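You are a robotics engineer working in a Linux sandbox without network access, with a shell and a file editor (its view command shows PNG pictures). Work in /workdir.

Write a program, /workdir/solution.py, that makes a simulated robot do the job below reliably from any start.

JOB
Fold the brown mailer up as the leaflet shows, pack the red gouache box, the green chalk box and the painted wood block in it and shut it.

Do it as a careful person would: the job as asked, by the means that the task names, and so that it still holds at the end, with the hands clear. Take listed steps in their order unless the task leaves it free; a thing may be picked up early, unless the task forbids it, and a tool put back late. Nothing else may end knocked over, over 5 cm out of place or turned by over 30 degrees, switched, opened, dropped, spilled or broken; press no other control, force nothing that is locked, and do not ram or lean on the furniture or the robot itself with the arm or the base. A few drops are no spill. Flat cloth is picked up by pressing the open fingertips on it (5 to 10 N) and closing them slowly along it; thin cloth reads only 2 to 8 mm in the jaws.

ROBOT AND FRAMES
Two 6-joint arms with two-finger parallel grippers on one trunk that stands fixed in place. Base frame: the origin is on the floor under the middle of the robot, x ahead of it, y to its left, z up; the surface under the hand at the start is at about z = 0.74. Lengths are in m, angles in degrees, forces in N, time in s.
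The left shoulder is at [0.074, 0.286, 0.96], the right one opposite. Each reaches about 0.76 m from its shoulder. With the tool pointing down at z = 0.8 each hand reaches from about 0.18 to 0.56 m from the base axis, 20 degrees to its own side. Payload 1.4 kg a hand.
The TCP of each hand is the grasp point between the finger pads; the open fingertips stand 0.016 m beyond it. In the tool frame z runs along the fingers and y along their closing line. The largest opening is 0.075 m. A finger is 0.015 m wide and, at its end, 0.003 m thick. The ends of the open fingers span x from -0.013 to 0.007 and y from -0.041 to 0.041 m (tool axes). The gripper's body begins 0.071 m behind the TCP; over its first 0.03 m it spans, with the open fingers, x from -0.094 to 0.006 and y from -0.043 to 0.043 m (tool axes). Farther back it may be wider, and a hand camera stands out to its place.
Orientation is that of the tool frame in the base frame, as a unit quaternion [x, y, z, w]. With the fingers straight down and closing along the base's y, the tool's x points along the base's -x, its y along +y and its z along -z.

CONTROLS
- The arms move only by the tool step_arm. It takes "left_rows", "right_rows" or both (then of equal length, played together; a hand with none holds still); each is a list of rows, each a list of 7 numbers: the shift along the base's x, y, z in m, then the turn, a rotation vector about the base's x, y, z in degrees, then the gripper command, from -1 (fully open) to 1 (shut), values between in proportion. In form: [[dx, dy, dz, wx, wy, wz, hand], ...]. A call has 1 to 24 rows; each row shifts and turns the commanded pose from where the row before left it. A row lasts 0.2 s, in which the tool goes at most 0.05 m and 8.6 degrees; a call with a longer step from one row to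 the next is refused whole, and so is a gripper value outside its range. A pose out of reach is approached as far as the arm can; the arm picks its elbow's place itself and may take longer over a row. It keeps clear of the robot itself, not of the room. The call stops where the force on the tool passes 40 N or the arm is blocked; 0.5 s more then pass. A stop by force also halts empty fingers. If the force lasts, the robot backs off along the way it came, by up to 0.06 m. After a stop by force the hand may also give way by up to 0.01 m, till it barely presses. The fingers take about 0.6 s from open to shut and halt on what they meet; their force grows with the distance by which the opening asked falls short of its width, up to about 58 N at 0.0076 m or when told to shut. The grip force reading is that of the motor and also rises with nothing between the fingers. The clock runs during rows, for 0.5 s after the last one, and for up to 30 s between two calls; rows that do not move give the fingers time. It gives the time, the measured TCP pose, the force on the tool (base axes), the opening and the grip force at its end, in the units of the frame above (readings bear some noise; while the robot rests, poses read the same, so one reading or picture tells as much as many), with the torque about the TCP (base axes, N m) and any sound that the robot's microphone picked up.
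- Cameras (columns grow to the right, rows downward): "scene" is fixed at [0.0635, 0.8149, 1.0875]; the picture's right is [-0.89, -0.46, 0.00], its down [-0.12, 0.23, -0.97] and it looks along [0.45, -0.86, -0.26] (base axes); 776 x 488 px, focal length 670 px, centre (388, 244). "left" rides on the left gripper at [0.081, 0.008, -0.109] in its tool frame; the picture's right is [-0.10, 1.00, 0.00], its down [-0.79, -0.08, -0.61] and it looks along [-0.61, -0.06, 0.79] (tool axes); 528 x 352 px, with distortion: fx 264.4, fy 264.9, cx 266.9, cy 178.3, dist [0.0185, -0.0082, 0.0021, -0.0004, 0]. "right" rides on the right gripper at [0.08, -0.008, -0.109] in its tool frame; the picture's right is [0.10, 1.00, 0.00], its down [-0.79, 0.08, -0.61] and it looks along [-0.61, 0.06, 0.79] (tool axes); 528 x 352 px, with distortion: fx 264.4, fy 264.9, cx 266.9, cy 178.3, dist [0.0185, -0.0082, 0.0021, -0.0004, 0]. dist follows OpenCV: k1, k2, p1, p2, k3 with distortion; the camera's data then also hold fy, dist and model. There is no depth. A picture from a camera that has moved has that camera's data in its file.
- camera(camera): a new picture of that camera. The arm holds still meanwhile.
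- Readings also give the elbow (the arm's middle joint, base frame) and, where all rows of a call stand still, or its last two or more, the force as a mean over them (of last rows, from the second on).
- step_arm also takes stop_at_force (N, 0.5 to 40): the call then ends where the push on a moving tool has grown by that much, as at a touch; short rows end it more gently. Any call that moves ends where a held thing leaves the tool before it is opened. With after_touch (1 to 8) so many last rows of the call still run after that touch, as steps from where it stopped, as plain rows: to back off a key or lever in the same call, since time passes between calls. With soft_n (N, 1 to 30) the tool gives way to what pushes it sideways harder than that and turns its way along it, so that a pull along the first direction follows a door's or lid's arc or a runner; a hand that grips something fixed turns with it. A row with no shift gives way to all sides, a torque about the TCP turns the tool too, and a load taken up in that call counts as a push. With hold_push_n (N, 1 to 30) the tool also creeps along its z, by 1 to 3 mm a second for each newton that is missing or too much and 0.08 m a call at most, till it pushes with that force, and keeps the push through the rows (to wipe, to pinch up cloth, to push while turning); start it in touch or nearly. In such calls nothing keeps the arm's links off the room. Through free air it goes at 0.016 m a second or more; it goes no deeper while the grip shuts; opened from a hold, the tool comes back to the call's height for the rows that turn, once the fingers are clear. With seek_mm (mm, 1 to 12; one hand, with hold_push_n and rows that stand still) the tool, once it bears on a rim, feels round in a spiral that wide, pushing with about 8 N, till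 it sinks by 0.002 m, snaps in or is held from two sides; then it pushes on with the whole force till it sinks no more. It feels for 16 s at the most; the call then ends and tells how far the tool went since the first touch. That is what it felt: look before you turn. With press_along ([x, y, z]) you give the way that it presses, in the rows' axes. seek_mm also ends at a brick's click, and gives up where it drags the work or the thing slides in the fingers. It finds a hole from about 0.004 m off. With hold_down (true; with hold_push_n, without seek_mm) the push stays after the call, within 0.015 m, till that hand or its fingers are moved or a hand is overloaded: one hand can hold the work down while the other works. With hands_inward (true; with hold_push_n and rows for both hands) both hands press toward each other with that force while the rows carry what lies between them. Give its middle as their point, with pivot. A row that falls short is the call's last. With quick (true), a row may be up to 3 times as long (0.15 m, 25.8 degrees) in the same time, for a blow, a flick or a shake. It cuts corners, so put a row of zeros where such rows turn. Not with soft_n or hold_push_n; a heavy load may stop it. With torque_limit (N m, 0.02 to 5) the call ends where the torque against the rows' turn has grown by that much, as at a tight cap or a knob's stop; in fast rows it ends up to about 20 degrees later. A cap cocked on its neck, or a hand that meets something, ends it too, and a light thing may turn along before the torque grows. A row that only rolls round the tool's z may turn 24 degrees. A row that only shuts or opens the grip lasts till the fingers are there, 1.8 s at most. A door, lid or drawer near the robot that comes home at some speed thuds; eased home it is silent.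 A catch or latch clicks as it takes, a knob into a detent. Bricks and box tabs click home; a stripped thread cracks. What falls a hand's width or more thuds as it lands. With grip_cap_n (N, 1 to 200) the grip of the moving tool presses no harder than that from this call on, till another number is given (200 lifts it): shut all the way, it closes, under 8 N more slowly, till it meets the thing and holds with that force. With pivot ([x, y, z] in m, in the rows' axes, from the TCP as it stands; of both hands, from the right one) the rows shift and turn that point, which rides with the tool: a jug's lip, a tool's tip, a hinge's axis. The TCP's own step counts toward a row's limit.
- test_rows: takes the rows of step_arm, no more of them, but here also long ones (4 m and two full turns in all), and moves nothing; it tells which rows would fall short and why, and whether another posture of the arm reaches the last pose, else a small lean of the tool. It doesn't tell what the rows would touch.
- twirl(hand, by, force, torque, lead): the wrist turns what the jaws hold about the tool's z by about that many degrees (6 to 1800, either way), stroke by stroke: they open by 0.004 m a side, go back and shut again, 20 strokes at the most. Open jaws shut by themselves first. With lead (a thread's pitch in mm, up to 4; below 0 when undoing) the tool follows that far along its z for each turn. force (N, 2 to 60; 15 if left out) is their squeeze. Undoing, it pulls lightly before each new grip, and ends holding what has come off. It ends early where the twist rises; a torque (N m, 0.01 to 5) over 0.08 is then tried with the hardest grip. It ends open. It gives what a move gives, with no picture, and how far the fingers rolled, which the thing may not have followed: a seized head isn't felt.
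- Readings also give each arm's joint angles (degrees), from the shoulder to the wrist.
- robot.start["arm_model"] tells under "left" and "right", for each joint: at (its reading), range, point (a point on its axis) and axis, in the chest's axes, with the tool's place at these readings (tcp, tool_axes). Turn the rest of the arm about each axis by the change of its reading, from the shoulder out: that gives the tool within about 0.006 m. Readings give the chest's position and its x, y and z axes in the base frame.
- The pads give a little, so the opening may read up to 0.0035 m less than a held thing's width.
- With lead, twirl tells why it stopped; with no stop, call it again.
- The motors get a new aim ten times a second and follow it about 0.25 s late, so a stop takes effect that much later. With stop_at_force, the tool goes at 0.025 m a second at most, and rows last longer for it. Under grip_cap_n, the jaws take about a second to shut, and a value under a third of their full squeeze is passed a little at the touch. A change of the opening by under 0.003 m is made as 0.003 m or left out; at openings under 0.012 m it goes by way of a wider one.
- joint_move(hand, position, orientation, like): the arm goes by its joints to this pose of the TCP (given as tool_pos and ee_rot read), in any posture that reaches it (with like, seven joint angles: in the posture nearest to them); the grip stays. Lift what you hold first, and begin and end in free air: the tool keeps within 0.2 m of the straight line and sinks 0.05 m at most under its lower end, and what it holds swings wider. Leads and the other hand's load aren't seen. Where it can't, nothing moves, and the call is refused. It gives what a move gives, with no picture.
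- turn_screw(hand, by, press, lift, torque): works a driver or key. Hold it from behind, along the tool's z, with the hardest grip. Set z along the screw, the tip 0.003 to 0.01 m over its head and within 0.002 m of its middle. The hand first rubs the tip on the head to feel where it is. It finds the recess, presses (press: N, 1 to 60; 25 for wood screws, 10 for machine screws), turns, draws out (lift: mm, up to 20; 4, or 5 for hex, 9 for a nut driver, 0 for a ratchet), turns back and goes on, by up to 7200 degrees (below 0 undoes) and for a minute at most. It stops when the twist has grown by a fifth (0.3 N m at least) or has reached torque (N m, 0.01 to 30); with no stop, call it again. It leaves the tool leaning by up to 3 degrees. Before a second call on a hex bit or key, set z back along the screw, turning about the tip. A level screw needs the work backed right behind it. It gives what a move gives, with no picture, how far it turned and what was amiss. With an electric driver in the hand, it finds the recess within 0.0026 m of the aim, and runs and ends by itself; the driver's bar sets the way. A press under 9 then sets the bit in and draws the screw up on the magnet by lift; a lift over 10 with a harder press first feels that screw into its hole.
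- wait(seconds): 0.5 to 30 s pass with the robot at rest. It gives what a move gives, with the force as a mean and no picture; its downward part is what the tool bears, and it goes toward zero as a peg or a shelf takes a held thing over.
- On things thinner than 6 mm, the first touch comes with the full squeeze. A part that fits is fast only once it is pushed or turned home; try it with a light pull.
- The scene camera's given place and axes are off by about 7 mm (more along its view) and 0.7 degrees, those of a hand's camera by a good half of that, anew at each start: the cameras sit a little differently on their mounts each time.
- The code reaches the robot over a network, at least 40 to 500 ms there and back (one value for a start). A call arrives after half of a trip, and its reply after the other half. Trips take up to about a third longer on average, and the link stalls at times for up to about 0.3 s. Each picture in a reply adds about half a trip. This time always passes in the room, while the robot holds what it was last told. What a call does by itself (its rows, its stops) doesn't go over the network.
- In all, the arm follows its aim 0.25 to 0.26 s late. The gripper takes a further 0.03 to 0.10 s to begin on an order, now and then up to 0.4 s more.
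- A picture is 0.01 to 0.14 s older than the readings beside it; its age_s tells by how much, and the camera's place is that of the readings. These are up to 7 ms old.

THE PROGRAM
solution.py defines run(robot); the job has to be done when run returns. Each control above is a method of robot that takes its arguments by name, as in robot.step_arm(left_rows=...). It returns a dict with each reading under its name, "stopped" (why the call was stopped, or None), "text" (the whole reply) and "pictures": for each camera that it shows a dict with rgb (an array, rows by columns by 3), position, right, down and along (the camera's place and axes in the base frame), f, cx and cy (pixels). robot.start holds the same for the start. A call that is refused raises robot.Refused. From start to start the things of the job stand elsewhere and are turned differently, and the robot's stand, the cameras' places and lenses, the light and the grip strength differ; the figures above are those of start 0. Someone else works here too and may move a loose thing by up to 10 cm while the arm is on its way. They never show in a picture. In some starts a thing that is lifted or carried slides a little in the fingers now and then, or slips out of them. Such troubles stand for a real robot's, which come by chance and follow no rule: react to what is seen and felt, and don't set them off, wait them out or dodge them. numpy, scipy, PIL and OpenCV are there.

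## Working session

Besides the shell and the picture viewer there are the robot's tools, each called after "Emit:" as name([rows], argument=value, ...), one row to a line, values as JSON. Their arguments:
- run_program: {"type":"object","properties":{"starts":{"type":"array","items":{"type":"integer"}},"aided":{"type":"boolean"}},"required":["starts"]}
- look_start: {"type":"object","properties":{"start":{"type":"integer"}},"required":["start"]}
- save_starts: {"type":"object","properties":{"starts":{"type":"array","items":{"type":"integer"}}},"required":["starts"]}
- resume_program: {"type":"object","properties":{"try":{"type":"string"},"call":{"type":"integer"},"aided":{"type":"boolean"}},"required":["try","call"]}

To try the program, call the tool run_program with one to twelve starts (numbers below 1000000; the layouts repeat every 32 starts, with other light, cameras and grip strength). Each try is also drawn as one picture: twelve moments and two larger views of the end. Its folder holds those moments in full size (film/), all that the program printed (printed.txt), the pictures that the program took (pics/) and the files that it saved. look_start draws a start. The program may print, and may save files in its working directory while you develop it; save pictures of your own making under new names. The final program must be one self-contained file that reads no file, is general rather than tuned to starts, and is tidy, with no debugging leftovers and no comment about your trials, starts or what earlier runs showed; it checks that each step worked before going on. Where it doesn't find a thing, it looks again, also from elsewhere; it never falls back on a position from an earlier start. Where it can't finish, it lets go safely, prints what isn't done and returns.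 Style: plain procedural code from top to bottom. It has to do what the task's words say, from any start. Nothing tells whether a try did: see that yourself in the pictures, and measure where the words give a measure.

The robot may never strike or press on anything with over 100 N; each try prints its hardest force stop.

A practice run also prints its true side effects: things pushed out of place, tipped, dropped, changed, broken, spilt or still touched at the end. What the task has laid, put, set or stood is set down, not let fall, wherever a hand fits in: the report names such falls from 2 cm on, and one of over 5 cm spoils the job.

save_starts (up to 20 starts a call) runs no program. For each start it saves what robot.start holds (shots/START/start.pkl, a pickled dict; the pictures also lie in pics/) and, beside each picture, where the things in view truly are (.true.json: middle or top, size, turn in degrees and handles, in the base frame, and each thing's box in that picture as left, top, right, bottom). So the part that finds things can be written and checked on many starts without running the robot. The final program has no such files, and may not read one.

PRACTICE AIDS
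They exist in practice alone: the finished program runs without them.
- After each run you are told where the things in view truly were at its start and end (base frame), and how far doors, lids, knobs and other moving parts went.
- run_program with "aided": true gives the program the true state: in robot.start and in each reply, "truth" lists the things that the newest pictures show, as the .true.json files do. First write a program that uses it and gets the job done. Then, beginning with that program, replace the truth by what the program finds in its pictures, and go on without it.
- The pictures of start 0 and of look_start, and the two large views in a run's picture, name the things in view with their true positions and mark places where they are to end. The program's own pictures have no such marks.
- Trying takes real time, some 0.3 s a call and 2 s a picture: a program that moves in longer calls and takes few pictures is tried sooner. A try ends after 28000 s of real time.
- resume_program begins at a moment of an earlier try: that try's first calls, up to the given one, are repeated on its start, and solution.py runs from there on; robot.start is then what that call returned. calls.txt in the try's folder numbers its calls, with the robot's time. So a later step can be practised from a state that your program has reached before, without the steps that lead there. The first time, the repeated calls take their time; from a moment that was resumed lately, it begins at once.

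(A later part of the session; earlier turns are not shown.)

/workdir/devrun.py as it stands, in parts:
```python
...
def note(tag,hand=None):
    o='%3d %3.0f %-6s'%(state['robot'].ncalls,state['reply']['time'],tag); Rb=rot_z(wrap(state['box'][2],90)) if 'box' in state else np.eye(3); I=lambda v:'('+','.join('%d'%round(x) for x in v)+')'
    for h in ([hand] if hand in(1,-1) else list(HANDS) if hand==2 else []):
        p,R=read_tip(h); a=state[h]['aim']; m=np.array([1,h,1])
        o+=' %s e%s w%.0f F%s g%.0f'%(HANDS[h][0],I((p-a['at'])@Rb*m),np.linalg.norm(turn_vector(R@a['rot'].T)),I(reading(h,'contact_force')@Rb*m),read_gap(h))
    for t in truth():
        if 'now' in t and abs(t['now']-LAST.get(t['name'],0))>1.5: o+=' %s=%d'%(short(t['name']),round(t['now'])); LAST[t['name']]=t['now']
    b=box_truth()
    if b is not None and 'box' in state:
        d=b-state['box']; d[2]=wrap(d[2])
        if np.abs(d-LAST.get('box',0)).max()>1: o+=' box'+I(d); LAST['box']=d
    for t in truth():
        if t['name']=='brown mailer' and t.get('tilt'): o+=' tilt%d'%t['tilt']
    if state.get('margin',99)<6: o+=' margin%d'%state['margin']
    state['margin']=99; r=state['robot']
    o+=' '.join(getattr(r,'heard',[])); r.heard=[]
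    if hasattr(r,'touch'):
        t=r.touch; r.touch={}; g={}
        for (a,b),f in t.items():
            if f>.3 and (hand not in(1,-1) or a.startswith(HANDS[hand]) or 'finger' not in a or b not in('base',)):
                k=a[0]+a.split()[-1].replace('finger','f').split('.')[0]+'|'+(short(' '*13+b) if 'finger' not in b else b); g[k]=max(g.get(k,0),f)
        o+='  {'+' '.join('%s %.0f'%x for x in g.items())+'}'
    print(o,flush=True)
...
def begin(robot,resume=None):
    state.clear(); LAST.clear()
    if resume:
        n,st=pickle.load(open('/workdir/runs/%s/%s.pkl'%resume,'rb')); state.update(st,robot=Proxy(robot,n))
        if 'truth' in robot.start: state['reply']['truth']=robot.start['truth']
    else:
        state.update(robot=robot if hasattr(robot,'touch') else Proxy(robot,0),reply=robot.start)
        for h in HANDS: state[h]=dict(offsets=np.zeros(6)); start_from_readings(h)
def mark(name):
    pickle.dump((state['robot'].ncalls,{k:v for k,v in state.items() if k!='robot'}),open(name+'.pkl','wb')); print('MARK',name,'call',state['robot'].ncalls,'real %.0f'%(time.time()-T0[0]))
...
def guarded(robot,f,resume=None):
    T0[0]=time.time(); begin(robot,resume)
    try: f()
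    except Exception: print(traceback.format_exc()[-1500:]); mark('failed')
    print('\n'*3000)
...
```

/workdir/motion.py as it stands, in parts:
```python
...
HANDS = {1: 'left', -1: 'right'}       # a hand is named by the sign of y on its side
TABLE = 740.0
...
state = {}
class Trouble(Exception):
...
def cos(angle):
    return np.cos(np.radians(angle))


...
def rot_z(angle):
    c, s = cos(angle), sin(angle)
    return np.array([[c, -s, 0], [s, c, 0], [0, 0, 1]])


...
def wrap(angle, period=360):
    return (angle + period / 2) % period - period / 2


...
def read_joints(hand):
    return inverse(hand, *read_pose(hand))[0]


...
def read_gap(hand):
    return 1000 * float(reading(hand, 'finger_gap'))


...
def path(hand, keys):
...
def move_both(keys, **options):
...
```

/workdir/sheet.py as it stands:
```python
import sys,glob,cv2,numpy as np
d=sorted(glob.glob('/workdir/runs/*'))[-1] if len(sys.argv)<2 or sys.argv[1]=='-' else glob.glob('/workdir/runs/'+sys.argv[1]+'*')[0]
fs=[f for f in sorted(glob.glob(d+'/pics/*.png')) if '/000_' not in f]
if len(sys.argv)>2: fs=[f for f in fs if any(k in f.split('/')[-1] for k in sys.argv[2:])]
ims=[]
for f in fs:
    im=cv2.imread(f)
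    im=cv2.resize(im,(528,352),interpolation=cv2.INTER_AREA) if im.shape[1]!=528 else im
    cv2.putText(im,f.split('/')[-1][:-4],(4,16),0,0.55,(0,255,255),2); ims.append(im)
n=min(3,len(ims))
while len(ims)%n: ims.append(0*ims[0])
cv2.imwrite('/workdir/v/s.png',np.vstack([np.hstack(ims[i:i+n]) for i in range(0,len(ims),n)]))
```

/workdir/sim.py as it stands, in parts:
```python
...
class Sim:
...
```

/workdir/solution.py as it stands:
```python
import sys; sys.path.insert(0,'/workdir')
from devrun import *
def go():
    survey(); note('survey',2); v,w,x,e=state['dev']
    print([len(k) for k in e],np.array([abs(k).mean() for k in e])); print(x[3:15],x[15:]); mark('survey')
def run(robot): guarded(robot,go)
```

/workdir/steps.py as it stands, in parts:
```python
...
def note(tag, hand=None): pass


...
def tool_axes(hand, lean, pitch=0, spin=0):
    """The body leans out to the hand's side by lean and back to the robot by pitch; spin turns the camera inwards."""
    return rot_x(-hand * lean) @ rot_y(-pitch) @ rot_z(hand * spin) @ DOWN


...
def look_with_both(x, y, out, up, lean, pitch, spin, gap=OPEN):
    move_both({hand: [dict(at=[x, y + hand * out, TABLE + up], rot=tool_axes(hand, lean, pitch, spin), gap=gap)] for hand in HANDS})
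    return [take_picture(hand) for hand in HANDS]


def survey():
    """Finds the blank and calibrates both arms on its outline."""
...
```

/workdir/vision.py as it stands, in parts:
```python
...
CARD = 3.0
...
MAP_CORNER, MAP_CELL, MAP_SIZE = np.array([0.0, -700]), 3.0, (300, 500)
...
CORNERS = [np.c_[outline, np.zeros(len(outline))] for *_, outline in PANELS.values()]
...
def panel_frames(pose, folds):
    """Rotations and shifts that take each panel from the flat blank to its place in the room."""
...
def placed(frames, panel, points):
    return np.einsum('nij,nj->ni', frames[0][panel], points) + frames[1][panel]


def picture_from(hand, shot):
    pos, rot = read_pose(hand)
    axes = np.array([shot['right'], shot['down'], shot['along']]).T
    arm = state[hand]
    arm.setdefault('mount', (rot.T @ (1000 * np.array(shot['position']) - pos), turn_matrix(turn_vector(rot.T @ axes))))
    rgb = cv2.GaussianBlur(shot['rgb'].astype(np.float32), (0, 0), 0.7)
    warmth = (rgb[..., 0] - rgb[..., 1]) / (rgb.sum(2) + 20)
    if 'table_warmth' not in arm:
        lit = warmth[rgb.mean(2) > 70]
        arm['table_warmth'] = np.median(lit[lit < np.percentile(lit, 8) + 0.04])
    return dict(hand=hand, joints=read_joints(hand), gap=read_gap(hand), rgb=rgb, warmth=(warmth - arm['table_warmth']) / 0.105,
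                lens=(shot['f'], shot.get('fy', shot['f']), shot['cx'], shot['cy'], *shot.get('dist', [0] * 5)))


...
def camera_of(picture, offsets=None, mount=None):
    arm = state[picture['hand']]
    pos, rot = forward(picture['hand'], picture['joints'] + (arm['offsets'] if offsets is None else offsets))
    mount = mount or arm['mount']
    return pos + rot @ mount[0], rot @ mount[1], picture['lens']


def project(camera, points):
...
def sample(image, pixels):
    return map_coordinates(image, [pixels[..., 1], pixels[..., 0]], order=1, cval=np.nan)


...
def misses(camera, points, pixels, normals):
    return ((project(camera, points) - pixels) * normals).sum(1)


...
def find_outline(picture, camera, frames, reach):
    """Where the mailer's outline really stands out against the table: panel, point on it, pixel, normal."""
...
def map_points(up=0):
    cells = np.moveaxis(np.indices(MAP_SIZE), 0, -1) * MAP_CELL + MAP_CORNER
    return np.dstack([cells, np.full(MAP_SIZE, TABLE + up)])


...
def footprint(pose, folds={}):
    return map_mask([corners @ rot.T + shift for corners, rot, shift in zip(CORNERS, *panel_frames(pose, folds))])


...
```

Emit:
run_program(starts=[15,23,0], aided=true)

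```text
start 15: the program crashed; ended at 35 s after 27 calls; force stops 0; side effects: none; picture: runs/016_start15/film.png
truly, at the start (base frame, m): brown mailer middle [0.4, -0.052, 0.741], turned -86.0 degrees; red gouache box middle [0.382, -0.353, 0.748], turned -162.0 degrees; brown mailer inside top [0.404, -0.051, 0.743], turned -86.0 degrees; green chalk box middle [0.55, -0.374, 0.748], turned -155.0 degrees; painted wood block middle [0.47, 0.342, 0.748], turned 14.0 degrees; brown mailer left front ear middle [0.303, 0.055, 0.741], turned to -0.0 degrees (shut 90.0, open 0.0); brown mailer left outer wall middle [0.391, 0.074, 0.741], turned to -0.0 degrees (shut 90.0, open 0.0); brown mailer left wall top middle [0.389, 0.111, 0.741], turned to 0.0 degrees (shut 90.0, open 0.0); brown mailer left inner wall middle [0.386, 0.149, 0.741], turned to 0.0 degrees (shut 90.0, open 0.0); brown mailer front wall middle [0.309, -0.058, 0.741], turned to 0.0 degrees (shut 90.0, open 0.0); brown mailer left back ear middle [0.482, 0.067, 0.741], turned to 0.0 degrees (shut 90.0, open 0.0); brown mailer right front ear middle [0.318, -0.17, 0.741], turned to -0.0 degrees (shut 90.0, open 0.0); brown mailer back wall middle [0.491, -0.045, 0.741], turned to -0.0 degrees (shut 90.0, open 0.0); brown mailer right outer wall middle [0.408, -0.177, 0.741], turned to -0.0 degrees (shut 90.0, open 0.0); brown mailer left lid wing middle [0.573, 0.065, 0.741], turned to 0.0 degrees (shut 90.0, open 0.0); brown mailer right wall top middle [0.411, -0.215, 0.741], turned to 0.0 degrees (shut 90.0, open 0.0)
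truly, at the end (base frame, m): brown mailer middle [0.4, -0.052, 0.741], turned -86.0 degrees; red gouache box middle [0.382, -0.353, 0.748], turned -162.0 degrees; brown mailer inside top [0.404, -0.051, 0.743], turned -86.0 degrees; green chalk box middle [0.55, -0.374, 0.748], turned -155.0 degrees; painted wood block middle [0.47, 0.342, 0.748], turned 14.0 degrees; brown mailer right front ear middle [0.318, -0.17, 0.741], turned to -0.0 degrees (shut 90.0, open 0.0); brown mailer right outer wall middle [0.408, -0.177, 0.741], turned to -0.0 degrees (shut 90.0, open 0.0); brown mailer front wall middle [0.309, -0.058, 0.741], turned to 0.0 degrees (shut 90.0, open 0.0); brown mailer left inner wall middle [0.386, 0.149, 0.741], turned to 0.0 degrees (shut 90.0, open 0.0); brown mailer right wall top middle [0.411, -0.215, 0.741], turned to 0.0 degrees (shut 90.0, open 0.0); brown mailer right inner wall middle [0.413, -0.252, 0.741], turned to 0.0 degrees (shut 90.0, open 0.0); brown mailer left wall top middle [0.389, 0.111, 0.741], turned to 0.0 degrees (shut 90.0, open 0.0); brown mailer right back ear middle [0.497, -0.158, 0.741], turned to 0.0 degrees (shut 90.0, open 0.0); brown mailer left outer wall middle [0.391, 0.074, 0.741], turned to -0.0 degrees (shut 90.0, open 0.0); brown mailer left front ear middle [0.303, 0.055, 0.741], turned to -0.0 degrees (shut 90.0, open 0.0); brown mailer back wall middle [0.491, -0.045, 0.741], turned to -0.0 degrees (shut 90.0, open 0.0)
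truly, parts that move: brown mailer left front ear turns from 90 (shut) to 0 (open) degrees: -0 at the start, -0 to -0 on the way, -0 at the end; brown mailer left outer wall turns from 90 (shut) to 0 (open) degrees: -0 at the start, -0 to -0 on the way, -0 at the end; brown mailer left wall top turns from 90 (shut) to 0 (open) degrees: 0 at the start, 0 to 0 on the way, 0 at the end; brown mailer left inner wall turns from 90 (shut) to 0 (open) degrees: 0 at the start, 0 to 0 on the way, 0 at the end; brown mailer front wall turns from 90 (shut) to 0 (open) degrees: 0 at the start, 0 to 0 on the way, 0 at the end; brown mailer left back ear turns from 90 (shut) to 0 (open) degrees: 0 at the start, 0 to 0 on the way, 0 at the end; brown mailer right front ear turns from 90 (shut) to 0 (open) degrees: -0 at the start, -0 to -0 on the way, -0 at the end; brown mailer back wall turns from 90 (shut) to 0 (open) degrees: -0 at the start, -0 to -0 on the way, -0 at the end
Traceback (most recent call last):
  File "/workdir/devrun.py", line 72, in guarded
    try: f()
         ~^^
  File "solution.py", line 4, in go
    survey(); note('survey',2); v,w,x,e=state['dev']
              ~~~~^^^^^^^^^^^^
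  File "/workdir/devrun.py", line 27, in note
    o='%3d %3.0f %-6s'%(state['robot'].ncalls,state['reply']['time'],tag); Rb=rot_z(wrap(state['box'][2],90)) if 'box' in state else np.eye(3); I=lambda v:'('+','.join('%d'%round(x) for x in v)+')'
      ~~~~~~~~~~~~~~~~^~~~~~~~~~~~~~~~~~~~~~~~~~~~~~~~~~~~~~~~~~~~~~~~~~~
TypeError: %d format: a real number is required, not function

Traceback (most recent call last):
  File "/workdir/devrun.py", line 72, in guarded
    try: f()
         ~^^
  File "solution.py", line 4, in go
    survey(); note('survey',2); v,w,x,e=state['dev']
              ~~~~^^^^^^^^^^^^
  File "/workdir/devrun.py", line 27, in note
    o='%3d %3.0f %-6s'%(state['robot'].ncalls,state['reply']['time'],tag); Rb=rot_z(wrap(state['box'][2],90)) if 'box' in state else np.eye(3); I=lambda v:'('+','.join('%d'%round(x) for x in v)+')'
      ~~~~~~~~~~~~~~~~^~~~~~~~~~~~~~~~~~~~~~~~~~~~~~~~~~~~~~~~~~~~~~~~~~~
TypeError: %d format: a real number is required, not function

During handling of the above exception, another exception occurred:

Traceback (most recent call last):
  File "solution.py", line 6, in run
    def run(robot): guarded(robot,go)
                    ~~~~~~~^^^^^^^^^^
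  File "/workdir/devrun.py", line 73, in guarded
    except Exception: print(traceback.format_exc()[-1500:]); mark('failed')
                                                             ~~~~^^^^^^^^^^
  File "/workdir/devrun.py", line 68, in mark
    pickle.dump((state['robot'].ncalls,{k:v for k,v in state.items() if k!='robot'}),open(name+'.pkl','wb')); print('MARK',name,'call',state['robot'].ncalls,'real %.0f'%(time.time()-T0[0]))
    ~~~~~~~~~~~^^^^^^^^^^^^^^^^^^^^^^^^^^^^^^^^^^^^^^^^^^^^^^^^^^^^^^^^^^^^^^^^^^^^^^^^^^^^^^^^^^^^^^^^^^^^^
AttributeError: Can't get local object 'Robot.__getattr__.<locals>.call'

start 23: the program crashed; ended at 38 s after 27 calls; force stops 0; side effects: none; picture: runs/016_start23/film.png
truly, at the start (base frame, m): brown mailer middle [0.32, 0.168, 0.741], turned -131.0 degrees; red gouache box middle [0.222, -0.162, 0.748], turned -136.0 degrees; brown mailer inside top [0.323, 0.165, 0.743], turned -131.0 degrees; green chalk box middle [0.351, -0.154, 0.748], turned -6.0 degrees; painted wood block middle [0.287, 0.491, 0.748], turned -59.0 degrees; brown mailer right back ear middle [0.315, 0.024, 0.741], turned to 0.0 degrees (shut 90.0, open 0.0); brown mailer right wall top middle [0.214, 0.044, 0.741], turned to 0.0 degrees (shut 90.0, open 0.0); brown mailer right outer wall middle [0.239, 0.073, 0.741], turned to -0.0 degrees (shut 90.0, open 0.0); brown mailer right inner wall middle [0.19, 0.016, 0.741], turned to 0.0 degrees (shut 90.0, open 0.0); brown mailer right lid wing middle [0.388, -0.03, 0.741], turned to 0.0 degrees (shut 90.0, open 0.0); brown mailer left front ear middle [0.326, 0.312, 0.741], turned to -0.0 degrees (shut 90.0, open 0.0); brown mailer front wall middle [0.252, 0.227,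 0.741], turned to 0.0 degrees (shut 90.0, open 0.0); brown mailer back wall middle [0.39, 0.108, 0.741], turned to -0.0 degrees (shut 90.0, open 0.0); brown mailer left outer wall middle [0.402, 0.263, 0.741], turned to -0.0 degrees (shut 90.0, open 0.0); brown mailer right front ear middle [0.179, 0.141, 0.741], turned to -0.0 degrees (shut 90.0, open 0.0); brown mailer left wall top middle [0.427, 0.292, 0.741], turned to 0.0 degrees (shut 90.0, open 0.0)
truly, at the end (base frame, m): brown mailer middle [0.32, 0.168, 0.741], turned -131.0 degrees; red gouache box middle [0.222, -0.162, 0.748], turned -136.0 degrees; brown mailer inside top [0.323, 0.165, 0.743], turned -131.0 degrees; green chalk box middle [0.351, -0.154, 0.748], turned -6.0 degrees; painted wood block middle [0.287, 0.491, 0.748], turned -59.0 degrees; brown mailer left outer wall middle [0.402, 0.263, 0.741], turned to -0.0 degrees (shut 90.0, open 0.0); brown mailer front wall middle [0.252, 0.227, 0.741], turned to 0.0 degrees (shut 90.0, open 0.0); brown mailer left front ear middle [0.326, 0.312, 0.741], turned to -0.0 degrees (shut 90.0, open 0.0); brown mailer left wall top middle [0.427, 0.292, 0.741], turned to 0.0 degrees (shut 90.0, open 0.0); brown mailer right lid wing middle [0.388, -0.03, 0.741], turned to 0.0 degrees (shut 90.0, open 0.0); brown mailer left back ear middle [0.462, 0.195, 0.741], turned to 0.0 degrees (shut 90.0, open 0.0); brown mailer back wall middle [0.39, 0.108, 0.741], turned to -0.0 degrees (shut 90.0, open 0.0); brown mailer left inner wall middle [0.451, 0.32, 0.741], turned to 0.0 degrees (shut 90.0, open 0.0); brown mailer right back ear middle [0.315, 0.024, 0.741], turned to 0.0 degrees (shut 90.0, open 0.0); brown mailer right front ear middle [0.179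, 0.141, 0.741], turned to -0.0 degrees (shut 90.0, open 0.0); brown mailer right outer wall middle [0.239, 0.073, 0.741], turned to -0.0 degrees (shut 90.0, open 0.0)
truly, parts that move: brown mailer right back ear turns from 90 (shut) to 0 (open) degrees: 0 at the start, 0 to 0 on the way, 0 at the end; brown mailer right wall top turns from 90 (shut) to 0 (open) degrees: 0 at the start, 0 to 0 on the way, 0 at the end; brown mailer right outer wall turns from 90 (shut) to 0 (open) degrees: -0 at the start, -0 to -0 on the way, -0 at the end; brown mailer right inner wall turns from 90 (shut) to 0 (open) degrees: 0 at the start, 0 to 0 on the way, 0 at the end; brown mailer right lid wing turns from 90 (shut) to 0 (open) degrees: 0 at the start, 0 to 0 on the way, 0 at the end; brown mailer left front ear turns from 90 (shut) to 0 (open) degrees: -0 at the start, -0 to -0 on the way, -0 at the end; brown mailer front wall turns from 90 (shut) to 0 (open) degrees: 0 at the start, 0 to 0 on the way, 0 at the end; brown mailer back wall turns from 90 (shut) to 0 (open) degrees: -0 at the start, -0 to -0 on the way, -0 at the end
Traceback (most recent call last):
  File "/workdir/devrun.py", line 72, in guarded
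    try: f()
         ~^^
  File "solution.py", line 4, in go
    survey(); note('survey',2); v,w,x,e=state['dev']
              ~~~~^^^^^^^^^^^^
  File "/workdir/devrun.py", line 27, in note
    o='%3d %3.0f %-6s'%(state['robot'].ncalls,state['reply']['time'],tag); Rb=rot_z(wrap(state['box'][2],90)) if 'box' in state else np.eye(3); I=lambda v:'('+','.join('%d'%round(x) for x in v)+')'
      ~~~~~~~~~~~~~~~~^~~~~~~~~~~~~~~~~~~~~~~~~~~~~~~~~~~~~~~~~~~~~~~~~~~
TypeError: %d format: a real number is required, not function

Traceback (most recent call last):
  File "/workdir/devrun.py", line 72, in guarded
    try: f()
         ~^^
  File "solution.py", line 4, in go
    survey(); note('survey',2); v,w,x,e=state['dev']
              ~~~~^^^^^^^^^^^^
  File "/workdir/devrun.py", line 27, in note
    o='%3d %3.0f %-6s'%(state['robot'].ncalls,state['reply']['time'],tag); Rb=rot_z(wrap(state['box'][2],90)) if 'box' in state else np.eye(3); I=lambda v:'('+','.join('%d'%round(x) for x in v)+')'
      ~~~~~~~~~~~~~~~~^~~~~~~~~~~~~~~~~~~~~~~~~~~~~~~~~~~~~~~~~~~~~~~~~~~
TypeError: %d format: a real number is required, not function

During handling of the above exception, another exception occurred:

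Traceback (most recent call last):
  File "solution.py", line 6, in run
    def run(robot): guarded(robot,go)
                    ~~~~~~~^^^^^^^^^^
  File "/workdir/devrun.py", line 73, in guarded
    except Exception: print(traceback.format_exc()[-1500:]); mark('failed')
                                                             ~~~~^^^^^^^^^^
  File "/workdir/devrun.py", line 68, in mark
    pickle.dump((state['robot'].ncalls,{k:v for k,v in state.items() if k!='robot'}),open(name+'.pkl','wb')); print('MARK',name,'call',state['robot'].ncalls,'real %.0f'%(time.time()-T0[0]))
    ~~~~~~~~~~~^^^^^^^^^^^^^^^^^^^^^^^^^^^^^^^^^^^^^^^^^^^^^^^^^^^^^^^^^^^^^^^^^^^^^^^^^^^^^^^^^^^^^^^^^^^^^
AttributeError: Can't get local object 'Robot.__getattr__.<locals>.call'

start 0: the program crashed; ended at 38 s after 27 calls; force stops 0; side effects: none; picture: runs/016_start0/film.png
truly, at the start (base frame, m): brown mailer middle [0.508, -0.066, 0.741], turned 19.0 degrees; red gouache box middle [0.404, -0.341, 0.748], turned 2.0 degrees; brown mailer inside top [0.507, -0.062, 0.743], turned 19.0 degrees; green chalk box middle [0.543, -0.325, 0.748], turned -10.0 degrees; painted wood block middle [0.441, 0.316, 0.748], turned -42.0 degrees; brown mailer left inner wall middle [0.319, -0.132, 0.741], turned to 0.0 degrees (shut 90.0, open 0.0); brown mailer left wall top middle [0.354, -0.12, 0.741], turned to 0.0 degrees (shut 90.0, open 0.0); brown mailer left lid wing middle [0.349, 0.07, 0.741], turned to 0.0 degrees (shut 90.0, open 0.0); brown mailer left outer wall middle [0.389, -0.107, 0.741], turned to -0.0 degrees (shut 90.0, open 0.0); brown mailer left front ear middle [0.431, -0.188, 0.741], turned to -0.0 degrees (shut 90.0, open 0.0); brown mailer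 left back ear middle [0.372, -0.018, 0.741], turned to 0.0 degrees (shut 90.0, open 0.0); brown mailer lid middle [0.448, 0.104, 0.741], turned to -0.0 degrees (shut 90.0, open 0.0); brown mailer tuck flap middle [0.42, 0.185, 0.741], turned to -0.0 degrees (shut 90.0, open 0.0); brown mailer back wall middle [0.478, 0.02, 0.741], turned to -0.0 degrees (shut 90.0, open 0.0); brown mailer front wall middle [0.538, -0.152, 0.741], turned to 0.0 degrees (shut 90.0, open 0.0); brown mailer right lid wing middle [0.548, 0.139, 0.741], turned to 0.0 degrees (shut 90.0, open 0.0)
truly, at the end (base frame, m): brown mailer middle [0.508, -0.066, 0.741], turned 19.0 degrees; red gouache box middle [0.404, -0.341, 0.748], turned 2.0 degrees; brown mailer inside top [0.507, -0.062, 0.743], turned 19.0 degrees; green chalk box middle [0.543, -0.325, 0.748], turned -10.0 degrees; painted wood block middle [0.441, 0.316, 0.748], turned -42.0 degrees; brown mailer left inner wall middle [0.319, -0.132, 0.741], turned to 0.0 degrees (shut 90.0, open 0.0); brown mailer left wall top middle [0.354, -0.12, 0.741], turned to 0.0 degrees (shut 90.0, open 0.0); brown mailer left outer wall middle [0.389, -0.107, 0.741], turned to -0.0 degrees (shut 90.0, open 0.0); brown mailer tuck flap middle [0.42, 0.185, 0.741], turned to -0.0 degrees (shut 90.0, open 0.0); brown mailer left front ear middle [0.431, -0.188, 0.741], turned to -0.0 degrees (shut 90.0, open 0.0); brown mailer left back ear middle [0.372, -0.018, 0.741], turned to 0.0 degrees (shut 90.0, open 0.0); brown mailer left lid wing middle [0.349, 0.07, 0.741], turned to 0.0 degrees (shut 90.0, open 0.0); brown mailer lid middle [0.448, 0.104, 0.741], turned to -0.0 degrees (shut 90.0, open 0.0); brown mailer front wall middle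 [0.538, -0.152, 0.741], turned to 0.0 degrees (shut 90.0, open 0.0); brown mailer back wall middle [0.478, 0.02, 0.741], turned to -0.0 degrees (shut 90.0, open 0.0); brown mailer right lid wing middle [0.548, 0.139, 0.741], turned to 0.0 degrees (shut 90.0, open 0.0)
truly, parts that move: brown mailer left inner wall turns from 90 (shut) to 0 (open) degrees: 0 at the start, 0 to 0 on the way, 0 at the end; brown mailer left wall top turns from 90 (shut) to 0 (open) degrees: 0 at the start, 0 to 0 on the way, 0 at the end; brown mailer left lid wing turns from 90 (shut) to 0 (open) degrees: 0 at the start, 0 to 0 on the way, 0 at the end; brown mailer left outer wall turns from 90 (shut) to 0 (open) degrees: -0 at the start, -0 to -0 on the way, -0 at the end; brown mailer left front ear turns from 90 (shut) to 0 (open) degrees: -0 at the start, -0 to -0 on the way, -0 at the end; brown mailer left back ear turns from 90 (shut) to 0 (open) degrees: 0 at the start, 0 to 0 on the way, 0 at the end; brown mailer lid turns from 90 (shut) to 0 (open) degrees: -0 at the start, -0 to -0 on the way, -0 at the end; brown mailer tuck flap turns from 90 (shut) to 0 (open) degrees: -0 at the start, -0 to -0 on the way, -0 at the end
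Traceback (most recent call last):
  File "/workdir/devrun.py", line 72, in guarded
    try: f()
         ~^^
  File "solution.py", line 4, in go
    survey(); note('survey',2); v,w,x,e=state['dev']
              ~~~~^^^^^^^^^^^^
  File "/workdir/devrun.py", line 27, in note
    o='%3d %3.0f %-6s'%(state['robot'].ncalls,state['reply']['time'],tag); Rb=rot_z(wrap(state['box'][2],90)) if 'box' in state else np.eye(3); I=lambda v:'('+','.join('%d'%round(x) for x in v)+')'
      ~~~~~~~~~~~~~~~~^~~~~~~~~~~~~~~~~~~~~~~~~~~~~~~~~~~~~~~~~~~~~~~~~~~
TypeError: %d format: a real number is required, not function

Traceback (most recent call last):
  File "/workdir/devrun.py", line 72, in guarded
    try: f()
         ~^^
  File "solution.py", line 4, in go
    survey(); note('survey',2); v,w,x,e=state['dev']
              ~~~~^^^^^^^^^^^^
  File "/workdir/devrun.py", line 27, in note
    o='%3d %3.0f %-6s'%(state['robot'].ncalls,state['reply']['time'],tag); Rb=rot_z(wrap(state['box'][2],90)) if 'box' in state else np.eye(3); I=lambda v:'('+','.join('%d'%round(x) for x in v)+')'
      ~~~~~~~~~~~~~~~~^~~~~~~~~~~~~~~~~~~~~~~~~~~~~~~~~~~~~~~~~~~~~~~~~~~
TypeError: %d format: a real number is required, not function

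During handling of the above exception, another exception occurred:

Traceback (most recent call last):
  File "solution.py", line 6, in run
    def run(robot): guarded(robot,go)
                    ~~~~~~~^^^^^^^^^^
  File "/workdir/devrun.py", line 73, in guarded
    except Exception: print(traceback.format_exc()[-1500:]); mark('failed')
                                                             ~~~~^^^^^^^^^^
  File "/workdir/devrun.py", line 68, in mark
    pickle.dump((state['robot'].ncalls,{k:v for k,v in state.items() if k!='robot'}),open(name+'.pkl','wb')); print('MARK',name,'call',state['robot'].ncalls,'real %.0f'%(time.time()-T0[0]))
    ~~~~~~~~~~~^^^^^^^^^^^^^^^^^^^^^^^^^^^^^^^^^^^^^^^^^^^^^^^^^^^^^^^^^^^^^^^^^^^^^^^^^^^^^^^^^^^^^^^^^^^^^
AttributeError: Can't get local object 'Robot.__getattr__.<locals>.call'
```

```bash
cd /workdir && python3 - <<'E'
s=open('devrun.py').read()
s=s.replace("robot if hasattr(robot,'touch') else","robot if type(robot).__name__=='Sim' else").replace("if hasattr(r,'touch'):","if type(r).__name__=='Sim':")
s=s.replace("""    except Exception: print(traceback.format_exc()[-1500:]); mark('failed')
    print('\\n'*3000)""","""    except Exception: print(traceback.format_exc()[-900:]); mark('failed')
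    finally: print('\\n'*3000)""")
open('devrun.py','w').write(s)
E
cat > dry.py <<'E'
"""run solution.py on the stand-in through the same wrapper"""
import sys,os,runpy,io,contextlib; sys.path.insert(0,'/workdir')
from sim import Sim
class W:
    def __init__(s,r): s.r=r
    def __getattr__(s,n): return getattr(s.r,n)
os.makedirs('/tmp/dry',exist_ok=True); os.chdir('/tmp/dry'); b=io.StringIO()
with contextlib.redirect_stdout(b): runpy.run_path('/workdir/solution.py')['run'](W(Sim(int(sys.argv[1]),err=1)))
print(b.getvalue().strip())
E
python3 dry.py 15; python3 sheet.py 016_start23 >/dev/null
```

```text
21  22 survey l e(-3,0,1) w0 F(0,0,0) g75 r e(0,-1,-1) w0 F(0,0,0) g75 box(1,-1,0)
[235, 206, 170, 172, 236, 207, 211, 186, 168, 154, 224, 202] [0.6 0.8 0.6 0.7 0.7 0.6 0.6 0.7 0.7 0.7 0.6 0.6]
[-0.9 -0.8  1.5 -1.8 -1.  -0.5  0.5 -0.   0.   4.7 -0.7 -0. ] [ 0.  -1.   1.6 -2.5 -0.5  0.1  0.4 -0.4  0.1 -0.2 -0.8  0.8]
MARK survey call 21 real 14
```

View /workdir/v/s.png

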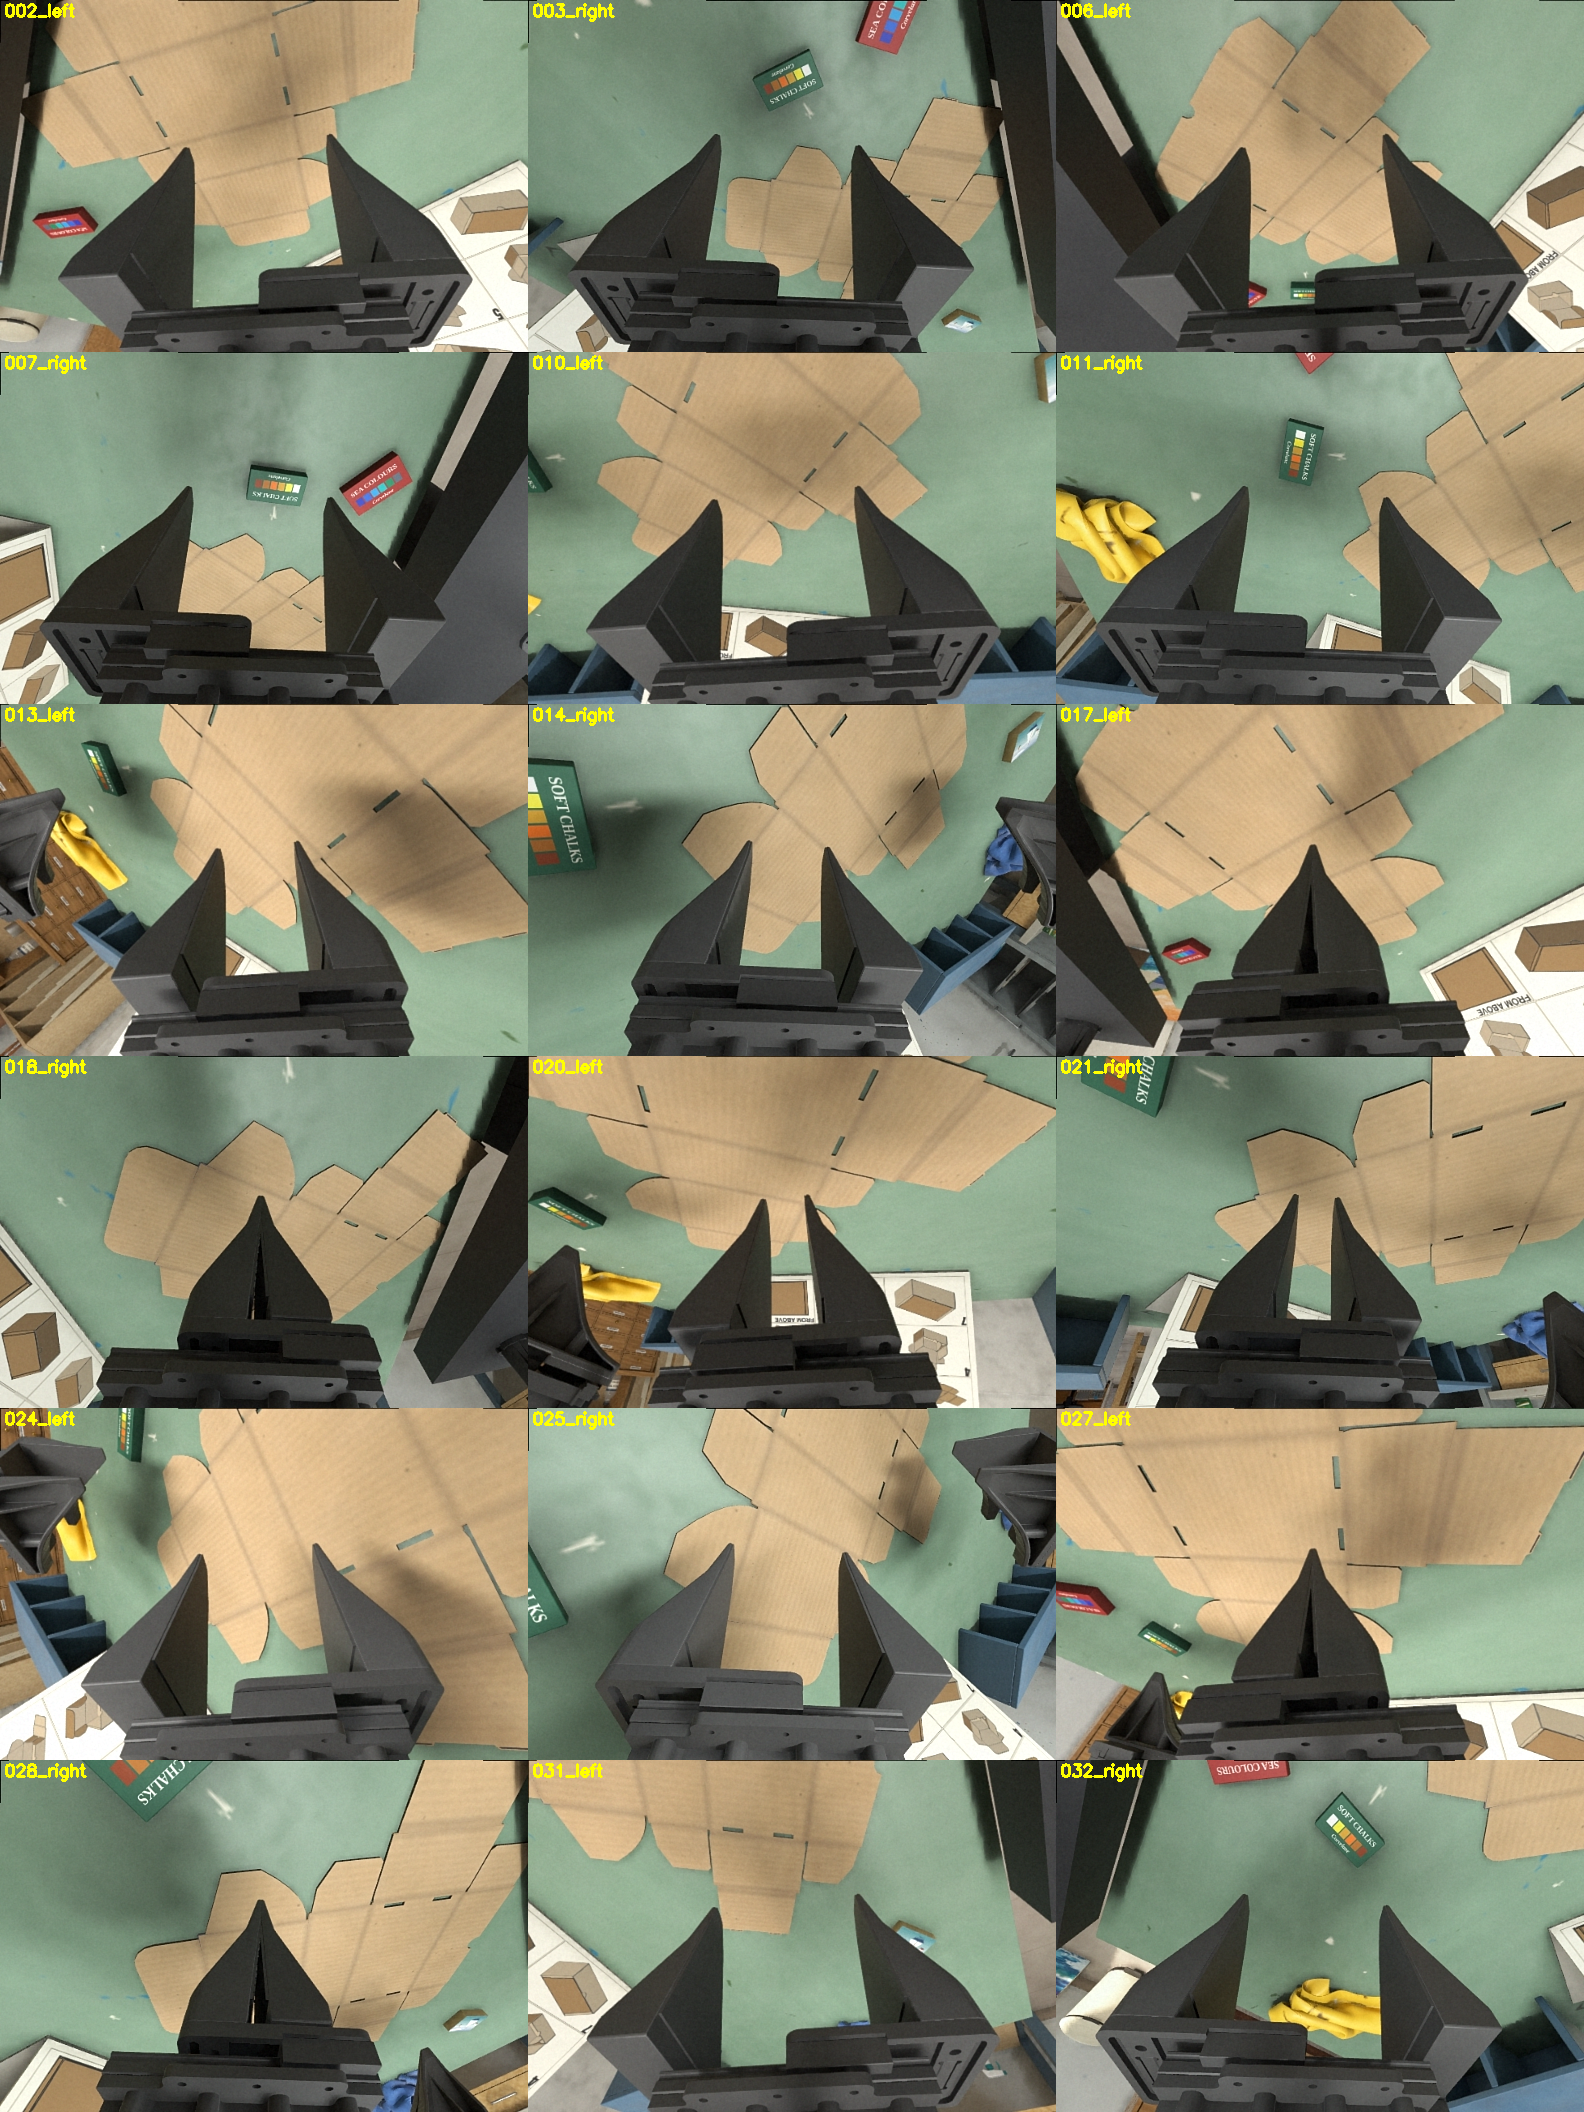

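```bash
cd /workdir && cat >> vision.py <<'E'


def fit_mailer(pictures, pose, folds, loose={}, reaches=(16, 9, 5, 3), doubt=(15, 15, 5)):
    """Refines the pose and the loose creases (name: doubt in degrees). Also gives the number of outline points that agree."""
    first = np.r_[pose, [folds.get(name, 0) for name in loose]]
    cameras = [camera_of(picture) for picture in pictures]
    frames_of = lambda x: panel_frames(x[:3], {**folds, **dict(zip(loose, x[3:]))})

    def residuals(x):
        frames = frames_of(x)
        errors = [0.3 * misses(camera, placed(frames, panel, points), *found) for camera, (panel, points, *found) in zip(cameras, outlines)]
        return np.concatenate([(x - first) / np.r_[doubt, list(loose.values())], *errors])

    x = first
    for reach in reaches:
        outlines = [find_outline(picture, camera, frames_of(x), reach) for picture, camera in zip(pictures, cameras)]
        fit = least_squares(residuals, x, loss='soft_l1', f_scale=max(reach / 16, 0.4), ftol=1e-4)
        x = fit.x
    return x[:3], {**folds, **dict(zip(loose, x[3:]))}, int((abs(fit.fun[len(x):]) < 0.75).sum())


def table_seen(pictures):
    """Map of the places at which some picture shows the bare table."""
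    seen = np.zeros(MAP_SIZE, bool)
    for picture in pictures:
        bare = (abs(picture['warmth']) < 0.4) & (abs(picture['blueness']) < 0.3) & (picture['rgb'].mean(2) > 45)
        seen |= sample(np.float32(bare), project(camera_of(picture), map_points())) > 0.9
    return seen
E
python3 - <<'E'
s=open('/workdir/vision.py').read()
s=s.replace("""    if 'table_warmth' not in arm:
        lit = warmth[rgb.mean(2) > 70]
        arm['table_warmth'] = np.median(lit[lit < np.percentile(lit, 8) + 0.04])
    return dict(hand=hand, joints=read_joints(hand), gap=read_gap(hand), rgb=rgb, warmth=(warmth - arm['table_warmth']) / 0.105,
""","""    blueness = (rgb[..., 2] - rgb[..., 1]) / (rgb.sum(2) + 20)
    if 'table_colour' not in arm:
        lit = rgb.mean(2) > 70
        green = lit & (warmth + blueness < np.percentile((warmth + blueness)[lit], 8) + 0.04)
        arm['table_colour'] = np.median(warmth[green]), np.median(blueness[green])
    return dict(hand=hand, joints=read_joints(hand), gap=read_gap(hand), rgb=rgb,
                warmth=(warmth - arm['table_colour'][0]) / 0.105, blueness=(blueness - arm['table_colour'][1]) / 0.105,
""")
open('/workdir/vision.py','w').write(s)
E
cat >> steps.py <<'E'
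    state['free'] = table_seen([picture for picture, _ in views] + wide) | (footprint(state['box']) > 0)


def room_ahead():
    """How far the table is free in front of the robot."""
    blocked = cv2.morphologyEx(np.uint8(~state['free']), cv2.MORPH_OPEN, np.ones((15, 15))) > 0
    x, y, _ = np.moveaxis(map_points(), -1, 0)
    return x[blocked & (x > 560) & (abs(y - 20) < 170)].min(initial=800)


def look_at_blank(guess):
    middle = guess[:2] + rot_z(guess[2])[:2, 1] * 60
    pictures = look_with_both(np.clip(middle[0] - 50, 310, 400), np.clip(middle[1], -30, 90), 130, 190, 5, 0, -20, 0)
    pose, _, agreeing = fit_mailer(pictures, guess, {}, reaches=(30, 20, 12, 6, 3), doubt=(40, 40, 15))
    if agreeing < 150:
        pose, _, agreeing = fit_mailer(pictures, max(map(search_blank, pictures), key=lambda match: match[0])[1], {})
    if agreeing < 100:
        raise Trouble('the flat mailer was lost from sight')
    state['box'] = pose
    state['agree'] = agreeing


def on_blank(pose, points):
    return np.asarray(points) @ rot_z(pose[2])[:2, :2].T + pose[:2]


def drag_blank(poses):
    """Two fingertips press on the blank, far apart, and take it through these poses."""
    spots = np.array([(u, v) for u in (-65, 0, 65) for v in (-100, -75, -35, 0, 35, 80, 105, 150, 180, 210)]
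                     + [(side * u, v) for side in (1, -1) for u in (110, 140) for v in (-35, 0, 35)])
    tracks = np.array([on_blank(pose, spots) for pose in poses])
    apart = tracks[:, :, None] - tracks[:, None]
    cost = {hand: (np.maximum(310 - tracks[..., 0], 0) + np.maximum(np.hypot(tracks[..., 0] - 60, tracks[..., 1] - 300 * hand) - 490, 0)).max(0) for hand in HANDS}
    merit = np.minimum(apart[..., 1].min(0), 220) - 3 * (cost[1][:, None] + cost[-1]) - 0.05 * abs(apart[..., 0]).max(0)
    chosen = dict(zip(HANDS, np.unravel_index(merit.argmax(), merit.shape)))

    def touch(hand, i, up, force=0, **pace):
        rot = rot_z(0.6 * (poses[i][2] - (poses[0][2] + poses[-1][2]) / 2)) @ tool_axes(hand, 15)
        return dict(at=[*tracks[i, chosen[hand]], TABLE + up], rot=rot, gap=0, push=[0, 0, -force], **pace)

    move_both({hand: [touch(hand, 0, 70), touch(hand, 0, 25), touch(hand, 0, 12, rows=2), touch(hand, 0, CARD, step=3), touch(hand, 0, CARD, 6, rows=3)] for hand in HANDS})
    note('press', 2)
    move_both({hand: [touch(hand, i, CARD, 6) for i in range(1, len(poses))] for hand in HANDS})
    note('drag', 2)
    move_both({hand: [touch(hand, -1, 8), touch(hand, -1, 70)] for hand in HANDS})


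def turn_blank():
    """Lays the blank crosswise, with the lid before one hand and the front wall before the other."""
    far = room_ahead() - 15
    state['lid_hand'] = hand = 1 if cos(state['box'][2]) > 0 else -1
    goal = np.array([np.clip(far - 245, 355, 400), 20 - 70 * hand, 90 - 90 * hand])
    corners = np.vstack(CORNERS)[:, :2]
    print('far', far, 'goal', goal)
    for _ in range(6):
        pose = state['box']
        change = np.r_[goal[:2] - pose[:2], wrap(goal[2] - pose[2])]
        if abs(change[2]) < 4 and np.hypot(*change[:2]) < 15:
            return
        change /= np.ceil(max(abs(change[2]) / 50, np.hypot(*change[:2]) / 130))
        poses = pose + np.outer(np.linspace(0, 1, 4 + int(max(abs(change[2]) / 3, np.hypot(*change[:2]) / 8))), change)
        for later in poses[1:]:
            later[0] -= max(0, on_blank(later, corners)[:, 0].max() - max(far, on_blank(pose, corners)[:, 0].max()))
        drag_blank(poses)
        look_at_blank(poses[-1])
        note('seen')
        print('   wanted', poses[-1], 'got', state['box'], state['agree'])
    raise Trouble('the flat mailer would not turn')
E
cat > solution.py <<'E'
import sys; sys.path.insert(0,'/workdir')
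from devrun import *
def go():
    survey(); note('survey',2); v,w,x,e=state['dev']
    print([len(k) for k in e],np.array([abs(k).mean() for k in e])); print(x[3:15],x[15:]); mark('survey'); del state['dev']
    turn_blank(); mark('turned')
def run(robot): guarded(robot,go)
E
python3 dry.py 15
```

```text
21  22 survey l e(-3,0,1) w0 F(0,0,0) g75 r e(0,-1,-1) w0 F(0,0,0) g75 box(1,-1,0)
[235, 207, 170, 171, 236, 207, 211, 186, 168, 154, 224, 202] [0.6 0.8 0.6 0.7 0.7 0.7 0.6 0.7 0.7 0.7 0.6 0.6]
[-0.9 -0.8  1.5 -1.8 -1.  -0.5  0.5 -0.   0.   4.7 -0.7 -0. ] [ 0.  -1.   1.6 -2.5 -0.5  0.1  0.4 -0.4  0.1 -0.2 -0.8  0.8]
MARK survey call 21 real 20
far 785.0 goal [400. -50.   0.]
 22  27 press  l e(-2,-1,0) w0 F(1,1,8) g0 r e(-2,2,-1) w0 F(0,0,8) g0
 23  31 drag   l e(26,8,0) w6 F(3,3,6) g0 r e(-35,7,0) w8 F(-4,2,6) g0 box(10,5,16)
 27  34 seen   box(0,-1,0)
   wanted [399.4 -50.5 -43. ] got [408.6 -44.6 -69.6] 397
 28  38 press  l e(0,1,0) w0 F(0,0,8) g0 r e(-2,1,-1) w1 F(0,1,6) g0
 29  41 drag   l e(31,0,1) w7 F(5,2,7) g0 r e(-29,-12,0) w7 F(-3,-1,5) g0 box(2,-12,12)
 33  44 seen   box(0,-1,0)
   wanted [404.3 -47.3 -34.8] got [409.9 -55.7 -57.4] 414
 34  48 press  l e(1,1,0) w0 F(0,0,8) g0 r e(-2,1,-1) w1 F(-1,1,9) g0
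 35  51 drag   l e(23,-12,0) w5 F(3,-1,5) g0 r e(-29,-18,0) w7 F(-3,-2,6) g0 box(0,-1,8)
 39  54 seen   box(1,-1,0)
   wanted [405.  -52.9 -28.7] got [408.6 -55.5 -48.9] 402
 40  58 press  l e(2,1,0) w0 F(1,1,9) g0 r e(-2,0,-1) w1 F(-1,1,7) g0
 41  63 drag   l e(27,-8,-3) w7 F(5,0,4) g0 r e(-27,-13,-1) w7 F(-4,0,6) g0 box(0,9,25)
 45  66 seen   box(1,-1,0)
   wanted [400. -50.  -0.] got [404.  -48.9 -21. ] 430
 46  70 press  l e(-1,2,0) w0 F(0,1,8) g0 r e(0,2,-1) w1 F(0,1,9) g0
 47  72 drag   l e(28,20,1) w8 F(2,3,4) g0 r e(-26,10,0) w6 F(-3,1,6) g0 box(0,-4,3)
 51  75 seen   box(0,-1,0)
   wanted [400. -50.  -0.] got [403.2 -51.9 -17.4] 428
 52  79 press  l e(-1,2,0) w0 F(0,1,8) g0 r e(0,3,-1) w1 F(0,2,12) g0
 53  81 drag   l e(31,19,1) w8 F(2,3,6) g0 r e(-25,10,0) w5 F(-1,-1,2) g0 box(0,-2,1)
 57  84 seen   box(0,-1,0)
   wanted [400. -50.  -0.] got [401.9 -53.2 -15.6] 423
Traceback (most recent call last):
  File "/workdir/devrun.py", line 72, in guarded
    try: f()
         ~^^
  File "/workdir/solution.py", line 6, in go
    turn_blank(); mark('turned')
    ~~~~~~~~~~^^
  File "/workdir/steps.py", line 126, in turn_blank
    raise Trouble('the flat mailer would not turn')
motion.Trouble: the flat mailer would not turn

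MARK failed call 57 real 80
```

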